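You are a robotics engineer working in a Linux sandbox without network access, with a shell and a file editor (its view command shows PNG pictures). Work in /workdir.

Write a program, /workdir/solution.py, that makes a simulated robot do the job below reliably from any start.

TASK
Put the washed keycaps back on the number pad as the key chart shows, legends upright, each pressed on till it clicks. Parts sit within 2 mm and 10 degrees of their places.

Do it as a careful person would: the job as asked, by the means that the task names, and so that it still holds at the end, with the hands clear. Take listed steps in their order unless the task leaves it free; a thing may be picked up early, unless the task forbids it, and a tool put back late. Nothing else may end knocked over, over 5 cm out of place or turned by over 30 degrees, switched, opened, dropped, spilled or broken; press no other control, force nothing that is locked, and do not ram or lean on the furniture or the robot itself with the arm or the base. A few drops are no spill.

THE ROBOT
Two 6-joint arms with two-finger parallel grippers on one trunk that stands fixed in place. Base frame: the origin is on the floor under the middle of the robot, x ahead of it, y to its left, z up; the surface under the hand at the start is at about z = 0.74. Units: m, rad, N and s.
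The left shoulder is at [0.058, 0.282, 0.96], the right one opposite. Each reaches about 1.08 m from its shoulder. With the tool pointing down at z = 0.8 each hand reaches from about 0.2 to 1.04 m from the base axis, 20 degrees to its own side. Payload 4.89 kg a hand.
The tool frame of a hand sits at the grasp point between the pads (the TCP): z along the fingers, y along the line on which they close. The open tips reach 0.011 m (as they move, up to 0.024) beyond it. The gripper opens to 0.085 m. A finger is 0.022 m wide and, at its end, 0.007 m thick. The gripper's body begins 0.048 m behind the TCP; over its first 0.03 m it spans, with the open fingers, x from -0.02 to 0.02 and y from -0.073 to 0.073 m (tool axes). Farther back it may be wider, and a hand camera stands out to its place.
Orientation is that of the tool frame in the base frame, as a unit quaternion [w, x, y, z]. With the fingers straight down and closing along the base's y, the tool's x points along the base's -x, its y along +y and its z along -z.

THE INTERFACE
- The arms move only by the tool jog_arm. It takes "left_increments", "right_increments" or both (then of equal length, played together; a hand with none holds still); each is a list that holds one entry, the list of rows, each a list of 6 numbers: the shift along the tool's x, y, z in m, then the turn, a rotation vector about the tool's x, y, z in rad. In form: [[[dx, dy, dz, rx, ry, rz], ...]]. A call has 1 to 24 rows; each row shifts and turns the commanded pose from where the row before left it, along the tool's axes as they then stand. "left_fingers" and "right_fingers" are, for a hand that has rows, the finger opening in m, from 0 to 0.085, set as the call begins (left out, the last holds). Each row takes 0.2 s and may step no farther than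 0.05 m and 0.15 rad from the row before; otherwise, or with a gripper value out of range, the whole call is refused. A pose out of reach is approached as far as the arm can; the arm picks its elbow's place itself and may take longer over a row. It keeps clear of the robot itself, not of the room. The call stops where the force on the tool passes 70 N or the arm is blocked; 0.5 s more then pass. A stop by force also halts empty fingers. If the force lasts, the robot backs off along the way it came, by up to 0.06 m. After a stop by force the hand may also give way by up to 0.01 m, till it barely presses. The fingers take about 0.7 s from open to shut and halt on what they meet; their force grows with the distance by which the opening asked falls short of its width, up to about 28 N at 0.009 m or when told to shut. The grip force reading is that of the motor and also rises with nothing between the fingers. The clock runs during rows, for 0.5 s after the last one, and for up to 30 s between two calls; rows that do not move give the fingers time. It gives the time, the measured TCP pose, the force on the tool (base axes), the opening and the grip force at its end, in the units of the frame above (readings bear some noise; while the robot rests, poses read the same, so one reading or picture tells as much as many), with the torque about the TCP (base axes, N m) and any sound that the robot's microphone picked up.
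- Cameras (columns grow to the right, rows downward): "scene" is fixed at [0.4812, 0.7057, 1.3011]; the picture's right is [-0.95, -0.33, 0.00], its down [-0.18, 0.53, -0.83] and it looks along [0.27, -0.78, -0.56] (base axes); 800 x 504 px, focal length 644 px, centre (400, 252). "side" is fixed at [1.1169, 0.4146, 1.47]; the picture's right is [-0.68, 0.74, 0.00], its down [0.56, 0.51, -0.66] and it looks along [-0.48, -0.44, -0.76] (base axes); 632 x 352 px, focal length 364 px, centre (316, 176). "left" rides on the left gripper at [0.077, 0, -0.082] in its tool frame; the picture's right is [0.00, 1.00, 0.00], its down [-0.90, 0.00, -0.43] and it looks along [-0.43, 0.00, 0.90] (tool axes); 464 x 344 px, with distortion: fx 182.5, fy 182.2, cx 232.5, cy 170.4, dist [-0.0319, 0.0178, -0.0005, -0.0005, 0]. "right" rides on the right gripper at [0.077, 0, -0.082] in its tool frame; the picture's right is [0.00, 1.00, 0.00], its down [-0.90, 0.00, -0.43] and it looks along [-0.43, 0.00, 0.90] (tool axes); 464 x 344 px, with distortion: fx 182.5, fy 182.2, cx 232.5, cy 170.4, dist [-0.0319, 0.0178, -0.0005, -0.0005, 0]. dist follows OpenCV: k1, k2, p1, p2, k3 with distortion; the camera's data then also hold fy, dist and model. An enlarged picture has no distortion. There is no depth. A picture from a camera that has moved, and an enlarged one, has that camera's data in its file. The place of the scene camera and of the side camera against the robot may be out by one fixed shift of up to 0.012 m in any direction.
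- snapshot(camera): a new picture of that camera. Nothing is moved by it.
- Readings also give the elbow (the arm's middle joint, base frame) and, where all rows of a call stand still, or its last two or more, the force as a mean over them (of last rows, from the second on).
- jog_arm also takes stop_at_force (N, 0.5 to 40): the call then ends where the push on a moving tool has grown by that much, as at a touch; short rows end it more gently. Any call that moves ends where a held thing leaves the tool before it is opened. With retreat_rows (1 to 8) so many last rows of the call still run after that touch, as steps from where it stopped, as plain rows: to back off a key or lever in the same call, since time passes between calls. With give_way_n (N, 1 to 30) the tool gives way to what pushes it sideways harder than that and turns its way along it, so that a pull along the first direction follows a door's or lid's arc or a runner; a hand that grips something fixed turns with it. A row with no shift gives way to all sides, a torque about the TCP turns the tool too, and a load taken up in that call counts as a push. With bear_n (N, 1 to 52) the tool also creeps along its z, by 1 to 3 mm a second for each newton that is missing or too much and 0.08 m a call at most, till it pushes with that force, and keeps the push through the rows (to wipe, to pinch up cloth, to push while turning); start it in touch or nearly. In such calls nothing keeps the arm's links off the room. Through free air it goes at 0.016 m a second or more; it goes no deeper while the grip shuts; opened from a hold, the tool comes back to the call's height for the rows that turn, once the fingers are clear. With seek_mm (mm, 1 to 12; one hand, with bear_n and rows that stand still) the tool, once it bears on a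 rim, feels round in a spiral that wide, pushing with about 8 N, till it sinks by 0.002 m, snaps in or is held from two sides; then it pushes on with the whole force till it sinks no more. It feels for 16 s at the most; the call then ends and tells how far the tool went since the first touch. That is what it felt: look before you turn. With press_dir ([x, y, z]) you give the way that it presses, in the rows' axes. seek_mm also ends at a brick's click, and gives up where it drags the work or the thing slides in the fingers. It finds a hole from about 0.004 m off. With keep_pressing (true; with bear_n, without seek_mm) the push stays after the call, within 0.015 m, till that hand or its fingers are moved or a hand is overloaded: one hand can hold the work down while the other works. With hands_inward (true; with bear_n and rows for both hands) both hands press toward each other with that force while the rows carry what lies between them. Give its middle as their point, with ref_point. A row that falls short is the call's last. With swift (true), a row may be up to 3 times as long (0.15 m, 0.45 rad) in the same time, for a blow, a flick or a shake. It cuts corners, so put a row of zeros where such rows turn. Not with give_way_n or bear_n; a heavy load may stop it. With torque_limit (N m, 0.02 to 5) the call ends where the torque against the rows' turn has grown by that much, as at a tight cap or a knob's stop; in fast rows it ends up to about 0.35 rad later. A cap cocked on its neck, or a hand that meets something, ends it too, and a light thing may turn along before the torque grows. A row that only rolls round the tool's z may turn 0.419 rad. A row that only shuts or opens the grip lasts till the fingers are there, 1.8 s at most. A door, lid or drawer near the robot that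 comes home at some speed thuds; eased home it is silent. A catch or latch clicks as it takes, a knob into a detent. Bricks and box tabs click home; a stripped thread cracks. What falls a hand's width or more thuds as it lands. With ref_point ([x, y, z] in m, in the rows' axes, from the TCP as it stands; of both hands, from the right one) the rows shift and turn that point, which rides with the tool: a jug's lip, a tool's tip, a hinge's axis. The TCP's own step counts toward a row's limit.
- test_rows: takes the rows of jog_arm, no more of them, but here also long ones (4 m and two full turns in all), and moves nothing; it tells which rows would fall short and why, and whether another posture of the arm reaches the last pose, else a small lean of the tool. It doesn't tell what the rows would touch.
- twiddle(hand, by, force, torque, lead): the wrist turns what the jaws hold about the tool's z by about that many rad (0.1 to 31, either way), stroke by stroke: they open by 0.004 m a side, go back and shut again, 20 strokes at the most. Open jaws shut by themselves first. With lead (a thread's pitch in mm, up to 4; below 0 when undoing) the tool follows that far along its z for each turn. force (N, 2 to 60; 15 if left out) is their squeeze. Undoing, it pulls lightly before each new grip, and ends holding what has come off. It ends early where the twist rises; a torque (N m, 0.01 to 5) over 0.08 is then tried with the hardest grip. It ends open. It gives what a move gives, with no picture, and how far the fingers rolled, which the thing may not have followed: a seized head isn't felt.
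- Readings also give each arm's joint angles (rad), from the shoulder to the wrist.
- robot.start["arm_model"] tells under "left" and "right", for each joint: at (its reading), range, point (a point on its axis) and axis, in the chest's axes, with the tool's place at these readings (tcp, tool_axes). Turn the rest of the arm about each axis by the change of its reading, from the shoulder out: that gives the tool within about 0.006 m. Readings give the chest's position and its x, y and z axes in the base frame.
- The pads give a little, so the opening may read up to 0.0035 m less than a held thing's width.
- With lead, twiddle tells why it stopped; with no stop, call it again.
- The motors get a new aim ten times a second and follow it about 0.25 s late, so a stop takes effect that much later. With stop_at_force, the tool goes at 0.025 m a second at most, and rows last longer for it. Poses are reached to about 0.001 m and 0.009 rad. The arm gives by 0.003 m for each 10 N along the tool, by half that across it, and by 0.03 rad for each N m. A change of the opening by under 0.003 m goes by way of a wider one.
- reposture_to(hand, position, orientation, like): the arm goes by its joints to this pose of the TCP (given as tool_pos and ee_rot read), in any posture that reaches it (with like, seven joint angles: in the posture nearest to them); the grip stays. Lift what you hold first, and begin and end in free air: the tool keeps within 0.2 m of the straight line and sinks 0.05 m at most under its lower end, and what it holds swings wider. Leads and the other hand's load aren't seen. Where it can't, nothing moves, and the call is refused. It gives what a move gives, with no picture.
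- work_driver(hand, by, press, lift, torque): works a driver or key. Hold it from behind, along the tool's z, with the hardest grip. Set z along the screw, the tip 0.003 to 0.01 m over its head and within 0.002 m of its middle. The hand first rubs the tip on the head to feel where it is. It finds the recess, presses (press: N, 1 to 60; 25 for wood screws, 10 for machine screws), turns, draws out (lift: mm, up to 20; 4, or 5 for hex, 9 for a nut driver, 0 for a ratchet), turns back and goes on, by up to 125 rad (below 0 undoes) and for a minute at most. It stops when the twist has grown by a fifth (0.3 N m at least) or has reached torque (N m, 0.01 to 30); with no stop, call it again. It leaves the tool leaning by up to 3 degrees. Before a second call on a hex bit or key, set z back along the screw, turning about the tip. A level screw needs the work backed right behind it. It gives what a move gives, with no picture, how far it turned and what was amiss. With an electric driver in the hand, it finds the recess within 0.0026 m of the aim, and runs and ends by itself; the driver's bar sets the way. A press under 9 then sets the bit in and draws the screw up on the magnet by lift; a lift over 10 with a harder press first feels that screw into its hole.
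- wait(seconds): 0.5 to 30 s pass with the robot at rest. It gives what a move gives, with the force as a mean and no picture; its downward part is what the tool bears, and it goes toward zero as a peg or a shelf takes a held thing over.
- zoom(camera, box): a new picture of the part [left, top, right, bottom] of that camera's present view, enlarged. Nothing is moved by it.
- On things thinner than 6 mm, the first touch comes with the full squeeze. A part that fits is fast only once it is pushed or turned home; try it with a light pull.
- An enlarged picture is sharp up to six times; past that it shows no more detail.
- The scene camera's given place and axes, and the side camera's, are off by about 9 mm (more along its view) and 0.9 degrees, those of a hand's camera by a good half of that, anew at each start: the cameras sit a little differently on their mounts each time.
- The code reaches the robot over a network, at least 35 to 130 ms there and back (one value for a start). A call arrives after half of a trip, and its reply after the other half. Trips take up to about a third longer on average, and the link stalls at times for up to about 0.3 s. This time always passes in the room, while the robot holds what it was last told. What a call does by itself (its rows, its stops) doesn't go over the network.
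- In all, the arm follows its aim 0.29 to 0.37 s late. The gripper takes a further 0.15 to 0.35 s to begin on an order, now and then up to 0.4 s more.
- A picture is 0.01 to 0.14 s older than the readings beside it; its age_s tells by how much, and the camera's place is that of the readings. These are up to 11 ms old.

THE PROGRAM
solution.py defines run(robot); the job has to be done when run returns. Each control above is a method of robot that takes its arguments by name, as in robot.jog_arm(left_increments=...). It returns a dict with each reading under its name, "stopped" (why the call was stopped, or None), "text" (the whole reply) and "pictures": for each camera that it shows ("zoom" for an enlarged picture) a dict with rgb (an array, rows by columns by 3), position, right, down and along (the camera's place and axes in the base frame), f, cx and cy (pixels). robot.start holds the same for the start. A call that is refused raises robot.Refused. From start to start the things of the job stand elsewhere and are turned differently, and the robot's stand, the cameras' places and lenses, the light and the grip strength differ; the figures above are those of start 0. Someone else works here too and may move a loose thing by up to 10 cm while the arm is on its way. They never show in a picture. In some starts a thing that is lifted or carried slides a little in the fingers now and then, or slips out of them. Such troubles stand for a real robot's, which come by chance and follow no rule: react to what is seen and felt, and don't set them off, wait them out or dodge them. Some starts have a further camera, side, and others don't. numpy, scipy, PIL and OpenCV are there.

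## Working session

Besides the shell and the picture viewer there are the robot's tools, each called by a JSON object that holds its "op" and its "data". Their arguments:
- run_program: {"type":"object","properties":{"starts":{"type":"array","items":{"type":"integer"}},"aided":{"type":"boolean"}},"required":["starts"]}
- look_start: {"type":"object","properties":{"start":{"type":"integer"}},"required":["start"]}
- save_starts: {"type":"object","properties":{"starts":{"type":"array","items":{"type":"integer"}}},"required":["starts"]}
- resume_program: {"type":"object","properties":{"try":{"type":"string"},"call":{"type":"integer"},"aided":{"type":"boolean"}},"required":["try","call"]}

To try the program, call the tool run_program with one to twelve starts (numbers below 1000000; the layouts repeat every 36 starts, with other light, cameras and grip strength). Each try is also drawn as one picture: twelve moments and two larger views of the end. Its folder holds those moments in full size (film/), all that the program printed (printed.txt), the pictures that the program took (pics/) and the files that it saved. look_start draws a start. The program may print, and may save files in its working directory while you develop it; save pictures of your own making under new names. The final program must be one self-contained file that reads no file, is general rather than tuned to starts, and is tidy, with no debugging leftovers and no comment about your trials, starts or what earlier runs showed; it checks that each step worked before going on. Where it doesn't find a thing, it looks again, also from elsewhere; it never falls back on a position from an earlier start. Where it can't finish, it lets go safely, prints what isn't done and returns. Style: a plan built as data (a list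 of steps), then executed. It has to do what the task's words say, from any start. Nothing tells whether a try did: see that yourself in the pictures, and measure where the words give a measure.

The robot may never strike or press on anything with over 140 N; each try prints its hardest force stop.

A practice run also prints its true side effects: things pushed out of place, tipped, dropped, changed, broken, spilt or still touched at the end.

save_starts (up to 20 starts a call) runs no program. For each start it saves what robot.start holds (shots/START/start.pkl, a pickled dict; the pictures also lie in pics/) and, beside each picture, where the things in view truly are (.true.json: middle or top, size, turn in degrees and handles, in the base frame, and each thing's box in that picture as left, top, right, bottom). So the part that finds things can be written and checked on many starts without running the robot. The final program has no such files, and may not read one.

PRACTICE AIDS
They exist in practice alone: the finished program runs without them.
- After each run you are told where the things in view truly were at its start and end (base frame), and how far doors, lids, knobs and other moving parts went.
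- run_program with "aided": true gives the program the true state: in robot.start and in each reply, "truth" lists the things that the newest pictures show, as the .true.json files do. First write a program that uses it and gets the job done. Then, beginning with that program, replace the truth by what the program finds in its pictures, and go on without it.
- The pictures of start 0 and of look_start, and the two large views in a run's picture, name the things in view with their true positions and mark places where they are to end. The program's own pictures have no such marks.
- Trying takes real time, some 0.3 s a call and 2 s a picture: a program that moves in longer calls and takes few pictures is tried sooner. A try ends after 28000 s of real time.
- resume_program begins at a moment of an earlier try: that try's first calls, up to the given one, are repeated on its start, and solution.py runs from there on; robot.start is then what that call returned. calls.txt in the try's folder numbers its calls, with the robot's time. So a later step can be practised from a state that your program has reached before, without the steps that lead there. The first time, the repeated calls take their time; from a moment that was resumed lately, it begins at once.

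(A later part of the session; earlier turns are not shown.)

```bash
cd /workdir; cat src/bench.py
```

```text
# The board, the cradle, the pad's case and its field of stems: half sides and height over the table.
PAD_BLOCKS = [(0.057, 0.067, 0.006), (0.055, 0.033, 0.014), (0.027, 0.065, 0.014), (0.043, 0.053, 0.021),
              (0.036, 0.045, 0.0305)]
SEATED_TOP = 0.037
CARRY = 0.066
GRIP_DEPTH = 0.0045
FINGER_HALF = 0.011
MAP_HALF, MAP_STEP = 0.6, 0.002
FARTHEST_BEHIND_PAD = 0.2
SLIGHT_TILTS = np.arange(-4, 5) * 0.06
ALL_TILTS = np.arange(-7, 8) * 0.128
ALL_DEPTHS = np.arange(0.015, 0.002, -0.0012)


def hand_points(width, opening):
    """Points on the gripper and its camera as the fingers close on a width, in the frame of the fingertips."""
    jaw = opening / 2
    backs, across, outer = np.transpose([
        (0, FINGER_HALF, jaw + 0.007), (0.005, FINGER_HALF, jaw + 0.014), (0.035, 0.013, jaw + 0.018),
        (0.05, 0.022, jaw + 0.035), (0.09, 0.024, 0.073), (0.1, 0.042, 0.045), (0.13, 0.062, 0.045), (0.3, 0.06, 0.06)])
    points = [[x * np.interp(back, backs, across), sign * y, -back]
              for back in (*backs, 0.012, 0.02, 0.028, 0.07, 0.18, 0.24)
              for y in np.linspace(width / 2, np.interp(back, backs, outer), 3)
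              for x in np.linspace(-1, 1, 7 if back < 0.015 else 3) for sign in (-1, 1)]
    camera = [[x, y, z] for x, z in ((0.06, -0.108), (0.094, -0.094), (0.108, -0.124)) for y in (-0.024, 0, 0.024)]
    return np.array(points + camera)


def tool_axes(yaw, tilt):
    """The tool pointing down, turned about the vertical and tilted about the line on which it closes."""
    return turn(Z * yaw) @ DOWN @ turn(Y * tilt)


@dataclass
class Grip:
    cost: float
    hand: Hand
    on_cap: Pose
    width: float
    opening: float


class Bench:
    """What is known of the table: the pad, the caps on it and round it, and where it is bare."""

    def __init__(self):
        self.pad = None
        self.loose = []
        self.seated = set()
        self.last_place = {}
        self.grips_tried = []
        self.bare = np.zeros((2 * round(MAP_HALF / MAP_STEP) + 1,) * 2, bool)
        self.room_map = self.surroundings = None

    @property
    def table(self):
        return self.pad.p[2] if self.pad else TABLE_Z

    @property
    def missing(self):
        return [name for name in CHART if name not in self.seated and not self.find(name)]

    def seat(self, name):
        return self.pad @ Pose(KEYS[list(CHART).index(name)] + Z * SEATED_TOP, np.eye(3))

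    def find(self, name):
        return next((cap for cap in self.loose if cap.name == name), None)

    def forget(self, unwanted):
        self.loose = [cap for cap in self.loose if not unwanted(cap)]

    def note(self, cap):
        self.forget(lambda old: (cap.name and old.name == cap.name) or norm(old.middle - cap.middle) < 0.01)
        self.loose.append(cap)
        self.last_place[cap.name] = cap.middle
        return cap

    def note_bare(self, view, mask):
        """Adds bare table to the map, and works out how far each place lies inside of it."""
        local = plane_grid(pose_of(np.zeros(6)), MAP_HALF, MAP_HALF, MAP_STEP)
        seen = view.sample(self.pad.apply(local), np.uint8(mask) * 255) > 200
        self.bare |= seen & (local[..., 1] < FARTHEST_BEHIND_PAD)
        other = np.uint8(~self.bare & (abs(local[..., :2]) > np.add(PAD_BLOCKS[0][:2], 0.02)).any(-1))
        _, labels, stats, _ = cv2.connectedComponentsWithStats(other)
        other[stats[labels, 2:4].max(-1) < 0.01 / MAP_STEP] = 0
        inside, outside = (cv2.distanceTransform(part, cv2.DIST_L2, 5) for part in (1 - other, other))
        self.room_map = (inside - outside) * MAP_STEP
        self.surroundings = cv2.dilate(np.uint8(outside > 12), disc(14))

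    def cells(self, points):
        cells = (self.pad.inverse().apply(points) * [1, -1, 0] + MAP_HALF) / MAP_STEP + 0.5
        cells = np.int32(np.clip(cells, 0, len(self.bare) - 1))
        return cells[..., 1], cells[..., 0]

    def was_bare(self, point):
        return self.room_map[self.cells(point)] > 0

    def room(self, points):
        """How far points stay from what may stand round the bare table; the user's side is open."""
        local = self.pad.inverse().apply(points)
        room = self.room_map[self.cells(points)] + np.maximum(local[:, 2] - 0.06, 0) * 0.4
        return np.where((local[:, 1] < 0) & (local[:, 2] > 0.03), 1, room)

    def pad_blocks(self):
        blocks = [Block(self.pad.shifted(Z * z), np.array([x, y])) for x, y, z in PAD_BLOCKS]
        return blocks + [named_cap(name, self.seat(name)).block() for name in self.seated]

    def blocks(self, but=None):
        return self.pad_blocks() + [cap.block() for cap in self.loose if cap is not but]

    def pad_height(self, point):
        """The height of the pad or its board at a point; None beside them."""
        return max((block.top.p[2] for block in self.pad_blocks()
                    if (abs(block.top.inverse().apply(point)[:2]) < block.half + 0.002).all()), default=None)

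    def hidden(self, view):
        """The pixels of a view that show the pad, the known caps, and what is large or beyond the table."""
        blocks = self.pad_blocks() + [cap.block() for cap in self.loose if cap.name]
        known = cover(view, [block.corners(self.table, 0.001) for block in blocks])
        return known | self.surroundings[self.cells(view.on_level(view.pixels(), self.table))]


class Planner:
    """Chooses how to take one cap and where to set it down."""

    def __init__(self, bench, hands, active, cap):
        self.bench, self.hands, self.active, self.cap = bench, hands, active, cap
        blocks = bench.blocks(but=cap)
        self.middles = np.array([[complex(*block.top.p[:2])] for block in blocks])
        self.spins = np.array([[complex(*block.top.R[:2, 0])] for block in blocks])
        self.half_x, self.half_y, self.tops = np.transpose([[[*block.half, block.top.p[2]] for block in blocks]])

    def beside(self, points):
        """How far each point lies beside each block."""
        local = (points[:, 0] + 1j * points[:, 1] - self.middles) / self.spins
        return np.maximum(abs(local.real) - self.half_x, abs(local.imag) - self.half_y)

    def crowding(self, points):
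        """The cost of bringing a hand's points so near to things; infinite where they might touch."""
        gap = np.maximum(self.beside(points), 4 * (points[:, 2] - self.tops) - 0.003).min()
        room = self.bench.room(points).min()
        if gap < 0.0015 or room < -0.03 or points[:, 2].min() < self.bench.table + 0.0015:
            return np.inf
        return 100 * max(0.006 - gap, 0) + 40 * max(0.01 - room, 0)

    def effort(self, hand, pose):
        """The cost of a pose to an arm; infinite where it cannot come down to it."""
        if not (hand.reaches(pose) and hand.reaches(pose.at_height(self.bench.table + CARRY + 0.015))):
            return np.inf
        tilt = np.pi - lean_of(pose.R)
        return 2 * tilt + 1.5 * tilt ** 2 + 0.1 * (hand is not self.active) + 0.02 * abs(hand.posture(pose)[2])

    def grips(self, tilts, depths):
        """Ways to take the cap by two opposite sides, each as deep as there is room for."""
        cap, block = self.cap, self.cap.block()
        quarters = np.arange(4) * np.pi / 2
        yaws = heading(block.top.R[:, 0]) + (quarters if abs(cap.pose.R[2, 2]) > 0.5 else quarters[1::2])
        asides, slacks = [0, -0.005, 0.005], [0.012, 0.006]
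        if cap.rough:
            yaws = [*yaws, *heading(self.bench.pad.R[:, 0]) + quarters]
            asides, slacks = asides + [-0.009, 0.009, -0.013, 0.013], slacks + [0.002]
        for yaw, slack in itertools.product(yaws, slacks):
            level = tool_axes(yaw, 0)
            width = np.ptp(cap.corners() @ level[:, 1])
            points = hand_points(width, width + slack)
            for tilt, aside in itertools.product(tilts, asides):
                above = level[:, 0] * aside + Z * 0.7 * FINGER_HALF * abs(np.sin(tilt))
                for depth in depths:
                    pose = Pose(block.top.p + above - Z * depth, tool_axes(yaw, tilt))
                    cost = self.crowding(pose.apply(points))
                    if cost < np.inf:
                        cost += 60 * abs(aside) + 60 * (0.012 - slack) + 150 * (depths[0] - depth)
                        cost += 20 * width * cap.rough
                        cost += 0.5 * sum(pose.is_near(tried, 0.008, 0.5) for tried in self.bench.grips_tried)
                        for hand in self.hands:
                            total = cost + self.effort(hand, pose)
                            if total < np.inf:
                                yield Grip(total, hand, cap.pose.inverse() @ pose, width, width + slack)
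                        break

    def grip_for_stem(self):
        """A shallow grip that takes the cap straight to its stem, if there is a good one."""
        seat = self.bench.seat(self.cap.name)
        grips = [grip for grip in self.grips(SLIGHT_TILTS, [GRIP_DEPTH])
                 if grip.cost < 1.2 and self.effort(grip.hand, seat @ grip.on_cap) < np.inf]
        return min(grips, key=lambda grip: grip.cost, default=None)

    def free_spots(self, count=5):
        """Clear places on the table near the cap and in easy reach of the pad's hand: (cost, point)."""
        points = plane_grid(self.bench.pad, 0.35, 0.25, 0.01).reshape(-1, 3)
        space = np.minimum(self.bench.room(points) - 0.01, self.beside(points).min(0))
        shoulder = min((hand.shoulder for hand in self.hands), key=lambda point: norm(point - self.bench.pad.p))
        costs = (3 * norm(points - self.cap.middle) + 100 * np.maximum(0.03 + self.cap.half.max() - space, 0)
                 + np.interp(norm((points - shoulder)[:, :2]), (0.77, 0.85, 1.35), (0, 0.4, 15)))
        for _ in range(count):
            best = costs.argmin()
            yield costs[best], points[best]
            costs[norm(points - points[best]) < 0.06] = np.inf

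    def releases(self, hand, tilts):
        """For each tilt that has one, the best pose of a hand to let go in: (cost, pose)."""
        width = 2 * self.cap.half.max()
        points, spots = hand_points(width, width + 0.012), list(self.free_spots())
        for tilt in tilts:
            options = []
            for (cost, spot), yaw in itertools.product(spots, np.arange(12) * np.pi / 6):
                pose = Pose(spot + Z * (0.002 + FINGER_HALF * abs(np.sin(tilt))), tool_axes(yaw, tilt))
                options.append((cost + self.effort(hand, pose) + self.crowding(pose.apply(points)), pose))
            if min(options, key=FIRST)[0] < np.inf:
                yield min(options, key=FIRST)

    def shift(self):
        """A grip and a pose to let go in that bring the cap to a clear place, one face nearer to upright, if any."""
        before = lean_of(self.cap.pose.R)
        wanted = ON_SIDE if before > 2 else 0
        releases = {hand: list(self.releases(hand, ALL_TILTS)) for hand in self.hands}
        options = []
        for grip in self.grips(ALL_TILTS[3:-3] if self.cap.rough else ALL_TILTS, ALL_DEPTHS):
            for cost, pose in releases[grip.hand]:
                after = lean_of(pose.R @ grip.on_cap.R.T)
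                if abs(after - wanted) < 0.57 or (abs(after - before) < 0.01 and norm(pose.p - self.cap.middle) > 0.05):
                    options.append((grip.cost + cost + 6 * abs(after - wanted), grip, pose))
        return min(options, key=FIRST)[1:] if options else None

    def pressing(self):
        """The hand and the pose in which its shut fingers touch the middle of the cap."""
        options = []
        for hand, quarter, tilt in itertools.product(self.hands, range(4), SLIGHT_TILTS * 1.5):
            axes = self.cap.pose.R @ tool_axes(quarter * np.pi / 2, tilt)
            pose = Pose(self.cap.pose.p + axes[:, 0] * FINGER_HALF * np.sign(tilt), axes)
            change = norm(turn_vector(hand.aim.R.T @ axes)) if hand is self.active else 4
            options.append((self.effort(hand, pose) + 0.3 * change, hand, pose))
        return min(options, key=FIRST)[1:]
```

```bash
cd /workdir; cat src/job.py
```

```text
# Vantages as (distance, yaw, ahead, aside, lean, sway); places as (x, y), from the robot or from the pad.
CALIBRATION_VIEWS = [(0.3, 0, 0.25, 0), (0.21, 0, 0.25, 0.45, 0.55), (0.21, 1.5, 0.25, 0.4, 0, 0.45),
                     (0.21, 2.2, 0.25, -0.4, 0, -0.4), (0.16, 1.5, 0.05, 0), (0.21, 0, 0.15, -0.5),
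                     (0.16, -1.5, 0.05, 0), (0.21, -2.2, 0.25, 0.4, 0, 0.4), (0.21, -1.5, 0.25, -0.4, 0, -0.45)]
PAD_SEARCH = [(0.7, 0.15), (0.6, 0.5), (0.7, -0.15), (0.6, -0.5)]
SURVEY = [(-0.17, -0.12), (-0.17, 0.09), (0.02, 0.1), (0.02, -0.13), (0.22, -0.12), (0.22, 0.09)]
SECOND_SURVEY = [(-0.25, 0), (-0.08, 0), (0.1, 0), (0.34, 0), (0.12, 0.14), (-0.1, 0.14)]


class Job:
    """The steps of the job. Each checks its outcome and raises Trouble where it is wrong."""

    def __init__(self, robot):
        self.robot = robot
        self.arms = [Hand(robot, side) for side in ("left", "right")]
        self.hands = []
        self.active = None
        self.bench = Bench()
        self.load = None
        self.on_stem = None
        self.pad_picture = None

    # Moving

    def nearest_hand(self, point):
        return min(self.hands or self.arms, key=lambda hand: norm(hand.shoulder - point) - 0.04 * (hand is self.active))

    def planner(self, cap):
        return Planner(self.bench, self.hands, self.active, cap)

    def travel(self, hand, *goals, fingers=None):
        """Takes a hand through poses, clear of what is on the table."""
        level = self.bench.table + CARRY
        up, down = ([pose.at_height(level)] * int(pose.p[2] < level - 0.003) for pose in (hand.aim, goals[0]))
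        stopped = hand.move(*up, *down, *goals, fingers=fingers)
        if stopped or not hand.pose.is_near(goals[-1], 0.008, 0.04):
            raise Trouble(stopped or "the hand did not get where it was sent")

    def rise(self, hand):
        hand.move(hand.aim.at_height(max(hand.aim.p[2], self.bench.table + CARRY)))

    def park(self, hand):
        high = hand.aim.at_height(max(hand.aim.p[2], self.bench.table + CARRY))
        if hand.move(high, Pose(hand.shoulder + [0.42, 0, 0.02], DOWN)):
            raise Trouble("an arm could not be drawn back")

    def use(self, hand):
        """Makes way for a hand."""
        if hand is not self.active:
            self.park(next(other for other in self.arms if other is not hand))
            self.active = hand
        return hand

    # Looking

    def look_down(self, point, span):
        """A wide view of the table round a point, from the user's side."""
        hand = self.use(self.nearest_hand(point))
        square = heading(self.bench.pad.R[:, 1]) - hand.outward(point) if self.bench.pad else 0
        pose = hand.vantage(point, 0.33, np.clip(wrap(square), -1, 1), 0.3)
        if pose is None:
            return None
        self.travel(hand, pose, fingers=0.05)
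        return hand.look(point, span)

    def look_closely(self, hand, point, span, vantages):
        """A view of a point from the first of some vantages that the hand has room for, or None."""
        for vantage in vantages:
            pose = hand.vantage(point, *vantage)
            if pose and self.bench.room(pose.apply(hand_points(0.04, 0.04))).min() > -0.01:
                self.travel(self.use(hand), pose.at_height(max(pose.p[2], self.bench.table + CARRY)), fingers=0.04)
                return hand.look(point, span)
        return None

    def look_at_pad(self, hand):
        vantages = [(0.26, yaw, 0.4) for yaw in (1.5, -1.5, 0)]
        view = self.look_closely(hand, self.bench.pad.p + Z * STEM_MIDDLE, 0.2, vantages)
        if view is None:
            raise Trouble("the pad cannot be seen from above")
        return view

    def patches(self, view, warmth=0.09):
        """The patches of a cap's colour that are not accounted for."""
        hue = hues_against_table(view, self.active.table_hue)
        mask = (hue[..., 0] > warmth) & (abs(hue[..., 1]) < 0.4)
        return list(patches_of(view, mask, self.bench.hidden(view), self.bench.table))

    def patch_at(self, view, point, warmth):
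        patches = [(norm(patch.cap.middle - point), patch) for patch in self.patches(view, warmth)]
        return min(patches + [(0.02, None)], key=FIRST)[1]

    def upright_cap(self, view, point):
        """The cap that stands upright at a point, if its legend can be read."""
        for warmth in (0.07, 0.11, 0.16):
            patch = self.patch_at(view, point, warmth)
            if patch:
                fits = [fit_outline([patch], size, np.eye(3), self.bench.table) for size in ((1, 1), (1, 2))]
                score, cap = read_legend(view, min(fits, key=FIRST)[1])
                if score > 0.88 and cap.name not in self.bench.seated:
                    return cap
        return None

    def scan(self, point):
        """Brings the map up to date round a point; gives the places of the patches that could not be read."""
        bench, unread = self.bench, []
        view = self.look_down(np.array([*point[:2], bench.table]), 0.29)
        if view is None:
            return unread
        bare = np.uint8(abs(hues_against_table(view, self.active.table_hue)).max(-1) < 0.08)
        bench.note_bare(view, bare)
        bench.forget(lambda cap: view.sample(plane_grid(cap.block().top, 0.005, 0.005, 0.001), bare).mean() > 0.9)
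        for patch in self.patches(view):
            cap = self.upright_cap(self.active.look(patch.cap.middle, 0.06), patch.cap.middle)
            if not bench.note(cap or patch.cap).name:
                unread.append(patch.cap.middle)
        named = [cap.block().corners(bench.table, 0.005) for cap in bench.loose if cap.name]
        bench.note_bare(view, bare | cover(view, named))
        return unread

    def examine(self, point):
        """Looks at an unread patch from several sides; gives the cap there that shows no legend, if there is one."""
        bench, hand = self.bench, self.nearest_hand(point)
        sides = [[(0.18, yaw, ahead) for ahead in (0.44, 0.1) for yaw in (1.5, -1.5, 0)],
                 [(0.23, 0, 0.1, aside) for aside in (0.6, 0.3)], [(0.23, 0, 0.1, aside) for aside in (-0.6, -0.3)]]
        views = list(filter(None, (self.look_closely(hand, point, 0.07, vantages) for vantages in sides)))
        if len(views) < 2:
            return None
        bench.forget(lambda cap: norm(cap.middle - point) < 0.027)
        while bench.missing:
            score, cap = find_legend(views[0], Pose(point + Z * HEIGHT / 2, np.eye(3)), bench.missing, 0.027, np.pi)
            if score < 0.9 or max(find_legend(view, cap.pose, [cap.name], 0.001, 0)[0] for view in views[1:]) < 0.85:
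                break
            bench.note(cap)
        fits = []
        sizes = {tuple(sorted(CHART[name][2:])) for name in bench.missing}
        for warmth in (0.08, 0.05, 0.14):
            patches = list(filter(None, (self.patch_at(view, point, warmth) for view in views)))
            if len(patches) > 1:
                fits += [fit_outline(patches, size, attitude, bench.table) for size in sizes for attitude in TUMBLED]
                fits.append((0.0008, patches[0].cap))
        if not fits:
            return None
        cap = bench.note(min(fits, key=FIRST)[1])
        return cap if bench.was_bare(cap.middle) or not cap.rough else None

    def fallen_on_pad(self):
        """A cap that lies on the pad or its board, told by what has changed since the pad was last inspected."""
        bench, (hand, before) = self.bench, self.pad_picture
        view, level = self.look_at_pad(hand), bench.table + STEM_MIDDLE
        readings = [find_legend(view, bench.seat(name), [name], 0.003, 0.1) for name in bench.seated]
        in_place = cover(view, [cap.corners() for score, cap in readings if score > 0.75])
        caps = []
        for patch in patches_of(view, changes(before, view, level), cv2.dilate(in_place, disc(1)), level - HEIGHT / 2):
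            floor = bench.pad_height(patch.cap.middle)
            if floor:
                caps.append(rough_cap(view, patch.pixels, floor))
        return max(caps, key=lambda cap: cap.half.prod(), default=None)

    def search(self, name):
        """Looks for a cap farther and farther from its last place; yields what may be it."""
        bench = self.bench
        yield bench.find(name)
        last = bench.last_place.get(name, bench.pad.p)
        points = [last]
        for places in (SURVEY, SECOND_SURVEY):
            points += sorted((bench.pad.apply([x, y, 0]) for x, y in places), key=lambda point: norm(point - last))
        for point in points:
            unread = self.scan(point)
            yield bench.find(name)
            if point is last:
                yield self.fallen_on_pad()
            for place in sorted(unread, key=lambda place: norm(place - last)):
                if name not in bench.last_place or norm(place - last) < 0.2 or bench.was_bare(place):
                    unnamed = self.examine(place)
                    yield bench.find(name) or unnamed

    def locate(self, name):
        """The cap of that name, or a cap that shows no legend and may be it."""
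        for cap in filter(None, self.search(name)):
            if cap.name or sum(norm((pose.p - cap.middle)[:2]) < 0.008 for pose in self.bench.grips_tried) < 5:
                return self.bench.note(cap)
        raise Trouble("the cap was not found")

    def confirm(self, view, cap):
        """A cap as a close view shows it; it is struck off the map if it is not there."""
        score, seen = find_legend(view, cap.pose, [cap.name], 0.003, 0.1)
        if score < 0.85 or read_legend(view, seen)[0] > score + 0.02:
            self.bench.forget(lambda other: other.name == cap.name)
            raise Trouble("the cap is no longer as it was seen")
        return self.bench.note(seen)

    def sits_on_stem(self, name, view=None):
        """Whether a cap is seen upright in its place, in a given view or else in an enlarged one."""
        seat = self.bench.seat(name)
        score, cap = find_legend(view or self.active.look(seat.p, 0.04), seat, [name], 0.004, 0.2)
        if score > 0.75 and cap.pose.is_near(seat, 0.002, np.radians(10)):
            return True
        return view is not None and self.sits_on_stem(name)

    # Handling

    def grasp(self, cap, grip):
        """Closes a hand on a cap, which becomes its load, and eases the squeeze so that it cannot shoot out."""
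        hand, goal = self.use(grip.hand), cap.pose @ grip.on_cap
        self.bench.grips_tried.append(goal)
        height = max(self.bench.table + CARRY, cap.block().top.p[2] + 0.025)
        self.travel(hand, goal.at_height(height), fingers=grip.opening)
        if cap.name:
            cap = self.confirm(hand.look(cap.pose.p, 0.04), cap)
        self.bench.forget(lambda other: other is cap)
        if hand.ease(cap.pose @ grip.on_cap, 5, 0.001):
            if not cap.rough:
                raise Trouble("the fingers met something on their way down")
            hand.move(hand.pose.shifted(Z * 0.0007))
        hand.move(fingers=0)
        hand.move(fingers=hand.width - LIGHT_SQUEEZE)
        if not hand.holds or (not cap.rough and abs(hand.width - grip.width + 0.002) > 0.003):
            hand.move(fingers=grip.opening)
            raise Trouble("the fingers did not get the cap")
        held = hand.pose.inverse() @ cap.pose
        self.load = replace(cap, pose=Pose(held.p * [1, 0, 1], held.R))

    def release(self, goal, leeway=np.inf):
        """Lowers the load to a pose, or till it touches within some leeway of it, lets go and rises."""
        hand = self.active
        if hand.move(goal, step=0.003, stop_at_force=3) and hand.pose.p[2] > goal.p[2] + leeway:
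            self.bench.note(Cap((2, 2), Pose(goal.p + Z * HEIGHT, np.eye(3)), rough=True))
            raise Trouble("something is in the way on the table")
        hand.move(fingers=max(hand.width, 0.016) + 0.013)
        self.load = None
        self.rise(hand)

    def shift(self, cap, name):
        """Moves a cap to a clear place in easy reach and turns it toward upright. Hemmed in, it is taken askew."""
        way = self.planner(cap).shift()
        if way is None:
            cap = self.bench.note(replace(cap, name=None, rough=True))
            way = self.planner(cap).shift()
        if way is None:
            raise Trouble("no hand gets at the cap")
        grip, goal = way
        self.bench.last_place[name] = cap.middle
        self.grasp(cap, grip)
        if not cap.rough:
            goal = goal.shifted(Z * max(self.bench.table + 0.001 - goal.apply(self.load.corners())[:, 2].min(), 0))
        self.travel(grip.hand, goal.at_height(self.bench.table + CARRY))
        self.release(goal, np.inf if cap.rough else 0.006)
        self.bench.last_place[name] = goal.p

    def recover(self, name):
        """After trouble: sets down what is held, lifts the hand clear and sees whether the cap is on its stem."""
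        hand, self.on_stem = self.active, None
        if hand is None:
            return
        if self.load:
            if hand.holds:
                with suppress(Trouble):
                    planner = self.planner(replace(self.load, pose=hand.pose @ self.load.pose))
                    for _, goal in planner.releases(hand, [np.arcsin(hand.aim.R[2, 0])]):
                        self.travel(hand, goal.at_height(self.bench.table + CARRY))
            if hand.holds:
                self.release(hand.aim.at_height(self.bench.table + 0.002 + FINGER_HALF * abs(hand.aim.R[2, 0])))
            self.load, self.bench.last_place[name] = None, hand.pose.p
        self.rise(hand)
        if name and name in self.bench.missing:
            self.on_stem = name if self.sits_on_stem(name, self.look_at_pad(hand)) else None

    # The steps of the plan

    def pad_views(self):
        """Views in which to look for the pad, each with a way to enlarge a part of it."""
        for camera in ("scene", "side", "left", "right"):
            if camera in self.robot.start["pictures"]:
                view = View(self.robot.snapshot(camera=camera)["pictures"][camera])
                for guess in pad_guesses(view):
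                    yield View(self.robot.zoom(camera=camera, box=zoom_box(view, guess, 0.16))["pictures"]["zoom"]), guess
        for x, y in PAD_SEARCH:
            view = self.look_down(np.array([x, y, TABLE_Z]), 0.5)
            for guess in pad_guesses(view) if view else []:
                yield self.active.look(guess, 0.16), guess

    def find_pad(self):
        for view, guess in self.pad_views():
            match = match_stems(view, guess)
            if match:
                self.bench.pad = match[0]
                return
        raise Trouble("the number pad was not found")

    def calibrate(self):
        """Measures the pad and the mounts of the hand cameras by the bare stems."""
        bench = self.bench
        for hand in sorted(self.arms, key=lambda hand: norm(hand.shoulder - bench.pad.p)):
            if hand in self.hands or (self.hands and norm((hand.shoulder - bench.pad.p)[:2]) > 1.0):
                continue
            sightings = []
            for vantage in CALIBRATION_VIEWS:
                middle = bench.pad.p + Z * STEM_MIDDLE
                pose = hand.vantage(middle, *vantage)
                if pose and pose.p[2] > bench.table + CARRY - 0.005:
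                    self.travel(self.use(hand), pose, fingers=OPEN)
                    view = hand.look(middle, 0.13)
                    match = match_stems(view, middle)
                    if match:
                        bench.pad = bench.pad if self.hands or sightings else match[0]
                        sightings.append((view, *match[1:]))
            if len(sightings) >= 5:
                error, pad, miss = fit_mount(sightings, bench.pad, bool(self.hands))
                if miss < 1.5:
                    bench.pad, hand.mount = pad, hand.mount @ error
                    solids = [block.corners(bench.table, 0.02) for block in bench.pad_blocks()]
                    round_pad = [hues(view)[cover(view, solids) == 0] for view, _, _ in sightings]
                    hand.table_hue = np.median(np.concatenate(round_pad), axis=0)
                    self.hands.append(hand)
        if not self.hands:
            raise Trouble("no hand camera could be calibrated")

    def survey(self):
        for x, y in SURVEY[::-1]:
            self.scan(self.bench.pad.apply([x, y, 0]))
        self.pad_picture = self.hands[0], self.look_at_pad(self.hands[0])

    def move_aside(self, name):
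        self.shift(self.locate(name), name)

    def make_ready(self, name):
        """Finds a cap and sees to it that it stands upright, in plain view, where a hand can take it to its stem."""
        for _ in range(6):
            cap = self.locate(name)
            screened = name in LOOK_ALIKE and self.bench.room([cap.middle + Z * 0.04])[0] < 0.035
            if cap.name and not screened and self.planner(cap).grip_for_stem():
                return
            self.shift(cap, name)
        raise Trouble("the cap does not come to stand upright within reach")

    def check_way_up(self, name):
        """Tells which way up a look-alike legend is, from two views across the corners of its cap."""
        cap = self.bench.find(name)
        hand = self.nearest_hand(cap.middle)
        corner = heading(cap.pose.R[:, 0]) + np.pi / 4 - hand.outward(cap.middle)
        yaw = np.pi / 2 + wrap(4 * corner) / 4
        views = []
        for angle in (yaw, yaw - np.pi):
            view = self.look_closely(hand, cap.pose.p, 0.025 + cap.half.max(),
                                     [(0.172, angle, 0), (0.172, angle - np.sign(angle) * np.pi / 2, 0)])
            if view:
                cap = self.confirm(view, cap)
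                views.append(view)
        if not views:
            raise Trouble("the cap cannot be seen from close by")
        self.bench.note(right_way_up(views, cap))

    def take(self, name):
        cap = self.bench.find(name)
        grip = self.planner(cap).grip_for_stem()
        if grip is None:
            raise Trouble("no grip takes the cap to its stem")
        self.grasp(cap, grip)

    def put_on_stem(self, name):
        """Turns the cap upright beside the pad, lowers it over its stem and lets it slide on."""
        hand, bench = self.active, self.bench
        seat, level = bench.seat(name), bench.table + CARRY
        over = (seat @ self.load.pose.inverse()).at_height(level)
        away = hand.aim.p - bench.pad.p
        beside = Pose(bench.pad.p + away * min(0.125 / norm(away), 1), over.R).at_height(level)
        self.travel(hand, *[beside] * int(hand.reaches(beside)), over)
        score, cap = find_legend(hand.look(hand.pose.p, 0.04), hand.pose @ self.load.pose, [name], 0.004, 0)
        if score < 0.55 or not cap.pose.is_near(hand.pose @ self.load.pose, 0.0015, 0.1):
            raise Trouble("the cap has moved in the fingers")
        goal = over.shifted(hand.pose.p - cap.pose.p + seat.p - over.p)
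        hand.heard = ""
        stopped = hand.ease(goal.at_height(seat.p[2] + 0.0007 + FINGER_HALF * abs(goal.R[2, 0])), 5, 0.0007)
        if stopped:
            raise Trouble(stopped)
        hand.move(fingers=hand.width + 0.006)
        self.load, bench.last_place[name] = None, seat.p
        self.rise(hand)
        if not self.sits_on_stem(name):
            raise Trouble("the cap does not sit on its stem")

    def press(self, name):
        """Presses on a cap with shut fingers, harder and harder, till it clicks."""
        hand, touch = self.planner(named_cap(name, self.bench.seat(name))).pressing()
        self.travel(self.use(hand), touch.shifted(Z * 0.008), fingers=0)
        for depth in (0.003, 0.006, 0.009):
            hand.move(touch.shifted(-Z * depth), step=0.004)
            if "snap" in hand.heard:
                self.bench.seated.add(name)
                break
        hand.heard, self.on_stem = "", None
        if name not in self.bench.seated:
            raise Trouble("the cap did not click")

    def inspect(self, *names):
        """Checks that some caps, or all that were pressed, are in their places, and keeps the picture."""
        view = self.look_at_pad(self.active)
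        wrong = {name for name in names or self.bench.seated if not self.sits_on_stem(name, view)}
        if wrong:
            self.bench.seated -= wrong
            raise Trouble("not in place: " + ", ".join(sorted(wrong)))
        self.pad_picture = self.active, view

    def withdraw(self):
        for hand in self.arms:
            self.park(hand)


SETTING_UP = ("find_pad", "calibrate", "survey")
ATTEMPTS, ATTEMPTS_IN_A_ROW = 10, 6


def make_plan(job, done, failures):
    """The steps still to do, as (action, arguments): row by row, then the tall caps, then those that keep failing."""
    plan = [(action, ()) for action in SETTING_UP if action not in done]
    names = [name for name in CHART if name not in job.bench.seated and failures[name] < ATTEMPTS]
    names.sort(key=lambda name: (name != job.on_stem, failures[name] // ATTEMPTS_IN_A_ROW, CHART[name][3]))
    for name in names:
        fetch = name != job.on_stem
        needed = {"move_aside": fetch and failures[name] % 4 == 3, "make_ready": fetch,
                  "check_way_up": fetch and name in LOOK_ALIKE, "take": fetch, "put_on_stem": fetch,
                  "press": True, "inspect": True}
        plan += [(action, (name,)) for action in needed if needed[action]]
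    plan += [("inspect", ())]
    if any(failures[action] >= ATTEMPTS_IN_A_ROW for action, _ in plan):
        plan = []
    return plan + [("withdraw", ())] * (failures["withdraw"] < ATTEMPTS_IN_A_ROW)


def run(robot):
    job, done, failures = Job(robot), set(), Counter()
    plan = make_plan(job, done, failures)
    while plan:
        action, arguments = plan.pop(0)
        try:
            getattr(job, action)(*arguments)
            done.add(action)
        except (Trouble, robot.Refused) as trouble:
            print(action, *arguments, "did not work:", trouble)
            failures[arguments[0] if arguments else action] += 1
            with suppress(Trouble, robot.Refused):
                job.recover(*arguments or [None])
            plan = make_plan(job, done, failures)
    left = [name for name in CHART if name not in job.bench.seated]
    print("Not done, these caps are not clicked on: " + ", ".join(left) if left else "All keycaps are clicked on.")
```

```bash
cd /workdir; cut -c1-160 src/legends.py | head -80; cat src/caps.py
```

```text
# Outlines of the printed legends as "x,y" in 0.05 mm from the middle of a cap's top; ";" parts the loops.
LEGENDS = {
    "Num":
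        "-36,19 -37,-20 -33,-31 -28,-36 -18,-37 -9,-35 -1,-28 2,-36 12,-36 13,19 0,19 -1,-18 -6,-25 -15,-27 "
        "-20,-25 -23,-20 -24,19; 30,19 30,-34 31,-36 43,-34 44,2 48,9 52,11 59,10 63,3 65,-36 74,-36 77,-34 77,-1"
        " 80,7 86,11 93,10 97,3 98,-35 110,-35 110,8 103,19 89,21 77,11 69,19 64,21 54,20 45,12 40,20; -115,37 "
        "-115,-35 -105,-36 -103,-34 -104,16 -102,18 -71,-35 -54,-36 -53,36 -63,37 -66,35 -65,-14 -67,-17 -98,36",
    "/":
        "25,80 6,80 2,77 -27,-75 -25,-78 -5,-78 -2,-76 26,77",
    "x":
        "-49,73 -65,54 -22,8 -67,-36 -67,-39 -47,-56 -1,-12 43,-56 46,-56 63,-37 20,9 64,53 64,56 45,73 -1,30 "
        "-44,73",
    "-":
        "-71,44 -72,21 -70,18 66,17 68,20 68,43 66,45 -69,46",
    "7":
        "49,79 -55,78 -55,57 -53,55 19,55 22,53 -6,10 -21,-20 -30,-49 -33,-72 -32,-76 -2,-76 1,-47 9,-20 25,13 "
        "51,55 51,76",
    "8":
        "-14,-9 -7,-7 7,-8 20,-17 23,-29 22,-42 19,-50 11,-57 1,-59 -11,-58 -23,-49 -26,-36 -25,-23 -20,-13; "
        "-9,57 8,56 17,48 19,38 18,25 14,18 7,14 -11,14 -21,24 -23,32 -21,47 -17,53; -3,77 -22,75 -33,71 -42,64 "
        "-49,53 -52,41 -49,23 -42,13 -28,5 -27,2 -42,-5 -49,-13 -54,-23 -55,-37 -51,-55 -39,-69 -23,-76 0,-78 "
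        "20,-76 39,-66 49,-53 52,-32 50,-19 44,-9 23,3 40,14 47,26 48,45 44,57 37,66 25,73",
    "9":
        "-61,-103 -61,-116 -59,-119 55,-119 58,-116 58,-103 56,-100 -58,-100; -6,55 2,54 10,50 16,42 19,29 19,17 "
        "16,9 9,2 -2,-1 -10,-1 -17,3 -24,11 -27,24 -26,36 -22,46 -16,52; 0,77 -24,75 -42,65 -52,50 -56,30 -55,14 "
        "-51,1 -43,-11 -34,-18 -21,-22 -6,-22 8,-18 19,-8 22,-10 17,-39 11,-48 4,-54 -3,-56 -15,-54 -27,-41 "
        "-52,-45 -47,-59 -37,-70 -26,-76 -9,-78 15,-75 33,-62 44,-42 50,-7 48,30 39,55 33,64 23,72",
    "+":
        "-13,79 -16,75 -16,25 -68,24 -69,-2 -67,-5 -17,-5 -15,-58 11,-59 13,-56 14,-5 65,-4 67,21 63,24 15,25 "
        "13,27 12,78",
    "4":
        "11,48 13,44 12,-22 7,-24 -33,-23 -33,-17; 9,78 -59,-21 -60,-43 -52,-45 10,-45 12,-49 12,-77 37,-78 "
        "40,-76 40,-48 43,-45 60,-45 62,-27 59,-24 44,-24 40,-20 41,77",
    "5":
        "44,79 -45,77 -50,-6 -25,-7 -8,3 6,3 19,-4 26,-21 25,-34 21,-44 15,-50 6,-54 -5,-55 -14,-52 -28,-36 "
        "-53,-39 -54,-42 -47,-58 -33,-70 -9,-77 17,-75 36,-66 50,-50 55,-33 55,-18 50,1 41,14 28,22 15,25 -3,25 "
        "-18,17 -21,20 -18,57 45,58 46,75",
    "6":
        "-60,-102 -60,-113 -57,-117 56,-117 59,-115 59,-102 56,-99 -57,-99; -6,0 3,0 12,-3 18,-9 22,-17 21,-40 "
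        "17,-47 7,-54 -3,-55 -12,-52 -18,-46 -23,-35 -24,-20 -22,-12 -16,-5; -6,78 -16,76 -28,70 -36,63 -44,51 "
        "-52,24 -54,-14 -48,-44 -38,-61 -20,-74 6,-77 18,-75 30,-70 44,-56 51,-36 49,-8 44,3 37,11 19,20 5,21 "
        "-6,19 -25,7 -27,13 -23,34 -16,48 -3,56 11,54 21,42 44,45 46,49 39,63 28,73 12,78",
    "1":
        "-11,78 -48,53 -49,33 -45,32 -14,51 -10,50 -10,-54 -14,-57 -49,-57 -50,-76 -48,-78 55,-78 55,-57 22,-57 "
        "19,-54 20,77",
    "2":
        "-31,71 -40,64 -47,54 -52,40 -50,36 -24,34 -20,45 -13,52 -5,55 5,55 13,52 18,47 21,30 18,22 8,9 -26,-21 "
        "-46,-43 -53,-56 -53,-76 52,-78 53,-58 50,-54 -15,-54 -18,-52 -10,-39 30,-6 44,11 50,32 50,43 46,56 34,69"
        " 17,76 -12,77",
    "3":
        "-11,78 -27,74 -40,66 -50,53 -54,39 -50,37 -27,36 -20,49 -8,55 5,55 14,49 19,37 17,24 12,18 5,14 -16,12 "
        "-18,-8 -15,-10 6,-12 16,-17 22,-27 21,-43 17,-49 10,-53 -6,-55 -20,-49 -29,-33 -54,-35 -56,-39 -48,-59 "
        "-34,-71 -15,-77 14,-77 27,-73 37,-67 46,-58 50,-48 52,-32 48,-17 37,-6 19,1 20,4 36,11 43,19 47,29 48,44"
        " 42,60 30,71 14,77",
    "Enter":
        "49,9 53,13 61,13 66,8 67,1 66,-1 49,-1 47,1; 117,20 109,19 103,12 100,19 91,17 92,-30 102,-29 103,3 "
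        "109,11 118,13; 57,20 47,19 40,13 35,3 35,-9 37,-20 41,-26 48,-30 58,-31 71,-28 76,-23 76,-19 68,-19 "
        "63,-23 54,-24 48,-18 47,-10 77,-9 79,-4 77,7 72,15 65,19; -13,17 -19,20 -27,20 -39,12 -42,19 -51,18 "
        "-51,-29 -40,-29 -39,3 -35,9 -30,12 -24,11 -20,5 -19,-29 -8,-29 -8,6; 13,31 11,29 8,21 2,19 0,16 1,12 7,9"
        " 7,-23 12,-30 25,-31 28,-28 28,-25 21,-23 18,-18 18,10 20,12 27,12 28,16 26,19 19,20 18,29; -114,33 "
        "-115,-29 -64,-30 -63,-24 -65,-21 -101,-21 -103,-19 -101,-3 -70,-3 -68,2 -70,6 -101,6 -103,9 -102,23 "
        "-68,24 -65,27 -66,33",
    "0":
        "-4,55 8,53 15,46 19,32 21,9 21,-15 17,-40 12,-50 2,-56 -11,-54 -19,-47 -24,-32 -26,-11 -25,17 -22,40 "
        "-15,51; -5,78 -18,76 -30,71 -39,63 -45,54 -53,25 -54,-15 -49,-43 -38,-64 -22,-75 1,-78 14,-76 25,-71 "
        "40,-53 49,-21 49,10 45,42 34,63 19,74",
    "Del":
        "18,0 25,13 38,16 48,9 51,-3 48,-5 21,-5; 32,28 15,24 4,14 -2,-1 -3,-18 0,-35 10,-48 22,-54 38,-55 58,-49"
        " 64,-43 68,-34 52,-33 43,-41 31,-42 21,-34 18,-18 68,-17 70,-8 66,9 58,20 48,26; -87,35 -58,33 -49,28 "
        "-41,16 -38,4 -40,-16 -47,-29 -58,-36 -85,-38 -89,-36 -90,32; -110,50 -110,-53 -58,-53 -46,-50 -34,-43 "
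        "-23,-29 -17,-9 -19,17 -28,34 -40,44 -53,49 -68,51; 90,57 87,54 88,-52 90,-54 106,-54 108,-52 108,54 "
        "106,56",
}
# Legends that look the same when turned, and how far their ink lies off the middle of the face, in mm.
LOOK_ALIKE = {"/": (-0.02, 0.035), "x": (-0.025, 0.48), "-": (-0.05, 1.57), "+": (-0.04, 0.52), "0": (-0.115, 0.025)}
INK_STEP, INK_HALF = 0.000125, 0.0065

FOOT, TAPER, HEIGHT = 0.018, 0.0015, 0.012
ON_SIDE = np.arctan2(HEIGHT, -TAPER)
TUMBLED = [turn(X * ON_SIDE), turn(Y * ON_SIDE), turn(X * np.pi)]
DIRECTIONS = np.array([[np.cos(a), np.sin(a)] for a in np.arange(40) * np.pi / 20])
SIGNS = np.array(list(itertools.product((-1, 1), repeat=2)))


@dataclass
class Block:
    """An upright box that stands on the table: the pose of its top and half of its sides."""
    top: Pose
    half: np.ndarray

    def corners(self, floor, margin):
        rim = SIGNS * (self.half + margin)
        return self.top.apply([[*corner, z] for corner in rim for z in (0, floor - self.top.p[2])])


@dataclass(eq=False)
class Cap:
    """A keycap, posed by the middle of its face with y the legend's up. A rough one is known by its outline only."""
    size: tuple
    pose: Pose
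    name: str = None
    rough: bool = False

    @property
    def half(self):
        return (FOOT + (np.array(self.size) - 1) * PITCH) / 2

    @property
    def middle(self):
        return self.pose.apply(-Z * HEIGHT / 2)

    def corners(self):
        foot = np.c_[SIGNS * self.half, np.full(4, -HEIGHT)]
        face = np.c_[SIGNS * (self.half - TAPER), np.zeros(4)]
        return self.pose.apply(np.vstack([foot, face]))

    def block(self):
        """The box round the cap, with x along a level edge of its face."""
        axes = turn(Z * heading(min(self.pose.R.T[:2], key=lambda axis: abs(axis[2]))))
        reach = ((self.corners() - self.middle) @ axes).max(0)
        return Block(Pose(self.middle + Z * reach[2], axes), reach[:2])


def named_cap(name, pose):
    return Cap(CHART[name][2:], pose, name)


def rough_cap(view, pixels, floor):
    """The cap that an outline would be if it stood upright on a level."""
    (x, y), sides, angle = cv2.minAreaRect(np.float32(view.on_level(pixels, floor + HEIGHT / 2)[:, :2] * 1000))
    pose = pose_of([x / 1000, y / 1000, floor + HEIGHT, 0, 0, np.radians(angle)])
    return Cap(tuple(1 + (np.array(sides) / 1000 - FOOT) / PITCH), pose, rough=True)


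def draw_legend(outline):
    fine = 5
    size = 2 * round(INK_HALF / INK_STEP) + 1
    image = np.zeros((size * fine,) * 2, np.uint8)
    loops = [np.array([point.split(",") for point in loop.split()], float) for loop in outline.split(";")]
    scale = np.array([1, -1]) * 0.00005 / INK_STEP * fine
    cv2.fillPoly(image, [np.int32(np.round(loop * scale) + size * fine // 2) for loop in loops], 1)
    return cv2.GaussianBlur(cv2.resize(np.float32(image), (size, size), interpolation=cv2.INTER_AREA), (0, 0), 1.2)


INKS = {name: draw_legend(outline) for name, outline in LEGENDS.items()}


def ink_on(view, pose, slack):
    """The dark marks on a cap's face, seen square on."""
    face = view.sample(plane_grid(pose, INK_HALF + slack + 0.001, INK_HALF + slack + 0.001, INK_STEP), view.grey)
    face = cv2.GaussianBlur(face, (0, 0), 0.7) + 2
    ground = cv2.morphologyEx(face, cv2.MORPH_CLOSE, disc(11))
    return (1 - face / ground)[8:-8, 8:-8]


def match_legends(view, pose, names, slack):
    """For each legend, how well it fits when shifted over a face: (score, the cap that it would be)."""
    ink = ink_on(view, pose, slack)
    for name in names:
        scores = cv2.matchTemplate(ink, INKS[name], cv2.TM_CCOEFF_NORMED)
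        _, score, _, (column, row) = cv2.minMaxLoc(scores)
        middle = (len(scores) - 1) / 2
        shift = np.array([column - middle, middle - row, 0]) * INK_STEP
        yield score, named_cap(name, Pose(pose.apply(shift), pose.R))


def find_legend(view, pose, names, slack, sweep):
    """The best fit of some legends near a pose, turned by up to `sweep`: (score, cap)."""
    def best(pose, names, slack, angles):
        return max((fit for angle in angles for fit in match_legends(view, pose.spun(angle), names, slack)), key=FIRST)

    _, cap = best(pose, names, slack, np.arange(-sweep, sweep + 0.01, 0.1))
    return best(cap.pose, [cap.name], 0.0005, np.arange(-4, 5) * 0.015)


def read_legend(view, cap):
    """The legend on a cap whose outline is known: (score, the cap named and turned to suit it)."""
    readings = []
    for quarter in range(4):
        names = [name for name in CHART if CHART[name][2:] == tuple(np.roll(cap.size, quarter))]
        fits = match_legends(view, cap.pose.spun(quarter * np.pi / 2), names, 0.0015)
        readings += [(score - 40 * norm(read.pose.p - cap.pose.p), read) for score, read in fits]
    return max(readings, key=FIRST)


def margins(view, cap):
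    """For each edge of a face that is turned away from the camera: its direction, and how much nearer the ink is."""
    ink = ink_on(view, cap.pose, 0)
    points = plane_grid(cap.pose, INK_HALF, INK_HALF, INK_STEP).reshape(-1, 3)
    middle = Pose(np.average(points, 0, np.clip(ink / ink.max() - 0.25, 0, 0.5).ravel()), cap.pose.R)
    for quarter in range(4):
        edge = middle.spun(quarter * np.pi / 2)
        edge = edge.shifted(edge.R[:, 1] * (cap.half[1 - quarter % 2] - TAPER))
        _, beyond, above = edge.inverse().apply(view.pose.p)
        slant = np.arctan2(-beyond, above)
        if slant > 0.14:
            rounding = 0.00006 + 0.00065 * slant
            strip = plane_grid(edge.shifted(-edge.R[:, 1] * rounding), 0.005, 0.0022, 0.00005)
            rise = np.diff(view.sample(strip, view.grey).mean(1))
            places = np.arange(len(rise))
            weights = np.maximum(rise - 0.3 * rise.max(), 1e-6) * (abs(places - rise.argmax()) < 10)
            yield 1j ** (quarter + 1), (np.average(places, weights=weights) - places.mean()) * 0.00005


def right_way_up(views, cap):
    """A cap with a look-alike legend, turned so that its ink lies off the middle as it is printed."""
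    offset = complex(*LOOK_ALIKE[cap.name]) / 1000
    edges = [edge for view in views for edge in margins(view, cap)]
    spin = min((1, 1j, -1, -1j) if cap.name == "x" else (1, -1),
               key=lambda spin: sum(abs((offset * spin / outward).real - nearer) ** 1.5 for outward, nearer in edges))
    shift = offset * (1 - spin)
    return named_cap(cap.name, cap.pose @ pose_of([shift.real, shift.imag, 0, 0, 0, np.angle(spin)]))


def hues(view):
    """For each pixel: how warm and how green it is, whatever its brightness."""
    logs = np.log(cv2.GaussianBlur(np.float32(view.rgb), (0, 0), 1.2) + 8)
    return logs @ np.float32([[1, -0.5], [0, 1], [-1, -0.5]])


def hues_against_table(view, table_hue):
    hue = hues(view)
    like = abs(hue - table_hue).max(-1) < 0.06
    return hue - (np.median(hue[like], axis=0) if like.mean() > 0.05 else table_hue)


def changes(before, now, z):
    """The pixels of a view that differ from an earlier view from the same place."""
    points = now.on_level(now.pixels(), z)
    old, new = (np.log(cv2.GaussianBlur(np.float32(rgb), (0, 0), 1) + 25) for rgb in (before.sample(points), now.rgb))
    new -= np.median(new - old, axis=(0, 1))
    brighter, darker = new - cv2.dilate(old, disc(1)), cv2.erode(old, disc(1)) - new
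    changed = (np.maximum(brighter, darker * 0.5).max(-1) > 0.15) & before.shows(points)
    return cv2.morphologyEx(np.uint8(changed), cv2.MORPH_CLOSE, disc(8))


def cover(view, solids):
    """The pixels that convex solids, given by their corners, cover."""
    mask = np.zeros(view.rgb.shape[:2], np.uint8)
    for corners in solids:
        if ((corners - view.pose.p) @ view.pose.R[:, 2]).min() > 0.01:
            cv2.fillConvexPoly(mask, cv2.convexHull(np.int32(np.round(view.project(corners)))), 1)
    return mask


@dataclass
class Patch:
    """An outline in a view, the cap that it roughly is, and which of its pixels border on something else."""
    view: View
    pixels: np.ndarray
    cut: np.ndarray
    cap: Cap


def patches_of(view, mask, hidden, floor):
    """The whole patches of a mask that are about as large as a cap."""
    mask = cv2.morphologyEx(np.uint8(mask) & (1 - hidden), cv2.MORPH_OPEN, disc(2))
    border = cv2.dilate(hidden, disc(2))
    for contour in cv2.findContours(mask, cv2.RETR_EXTERNAL, cv2.CHAIN_APPROX_NONE)[0]:
        pixels = contour[:, 0]
        cap = rough_cap(view, pixels, floor)
        whole = (pixels > 0).all() and (pixels < view.size - 1).all()
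        if whole and 0.0045 < cap.half.min() < 0.021 and 0.0075 < cap.half.max() < 0.031:
            yield Patch(view, pixels, border[pixels[:, 1], pixels[:, 0]] > 0, cap)


def fit_outline(patches, size, attitude, floor):
    """The cap resting on a level in a given attitude that suits its outlines best: (miss in m, cap)."""
    shape = Cap(size, Pose(np.zeros(3), attitude))
    lift = -np.array([*shape.middle[:2], shape.corners()[:, 2].min()])
    corners, near = shape.corners() + lift, patches[0].cap.middle
    reaches = [patch.pixels @ DIRECTIONS.T for patch in patches]
    extents = np.array([reach.max(0) for reach in reaches])
    at_border = np.array([reach[patch.cut].max(0, initial=-1e4) for reach, patch in zip(reaches, patches)]) > extents - 1
    scales = np.array([[patch.view.scale(near)] for patch in patches])

    def place(x):
        return pose_of([x[0], x[1], floor, 0, 0, x[2]])

    def misses(x):
        points = place(x).apply(corners)
        over = ([(patch.view.project(points) @ DIRECTIONS.T).max(0) for patch in patches] - extents) / scales - 0.0002
        return np.where(at_border & (over > 0), over * 0.05, over).ravel()

    starts = [[*near[:2], yaw] for yaw in np.arange(24) * np.pi / 12]
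    costs = np.array([norm(misses(start)) for start in starts])
    dips = np.flatnonzero((costs <= np.roll(costs, 1)) & (costs <= np.roll(costs, -1)))
    fit = min((least_squares(misses, starts[i], x_scale=[1e-3, 1e-3, 0.1], loss="cauchy", f_scale=0.0004,
                             gtol=None, max_nfev=25) for i in sorted(dips, key=costs.item)[:4]), key=lambda f: f.cost)
    return abs(fit.fun).mean(), Cap(size, place(fit.x) @ Pose(lift, attitude))
```

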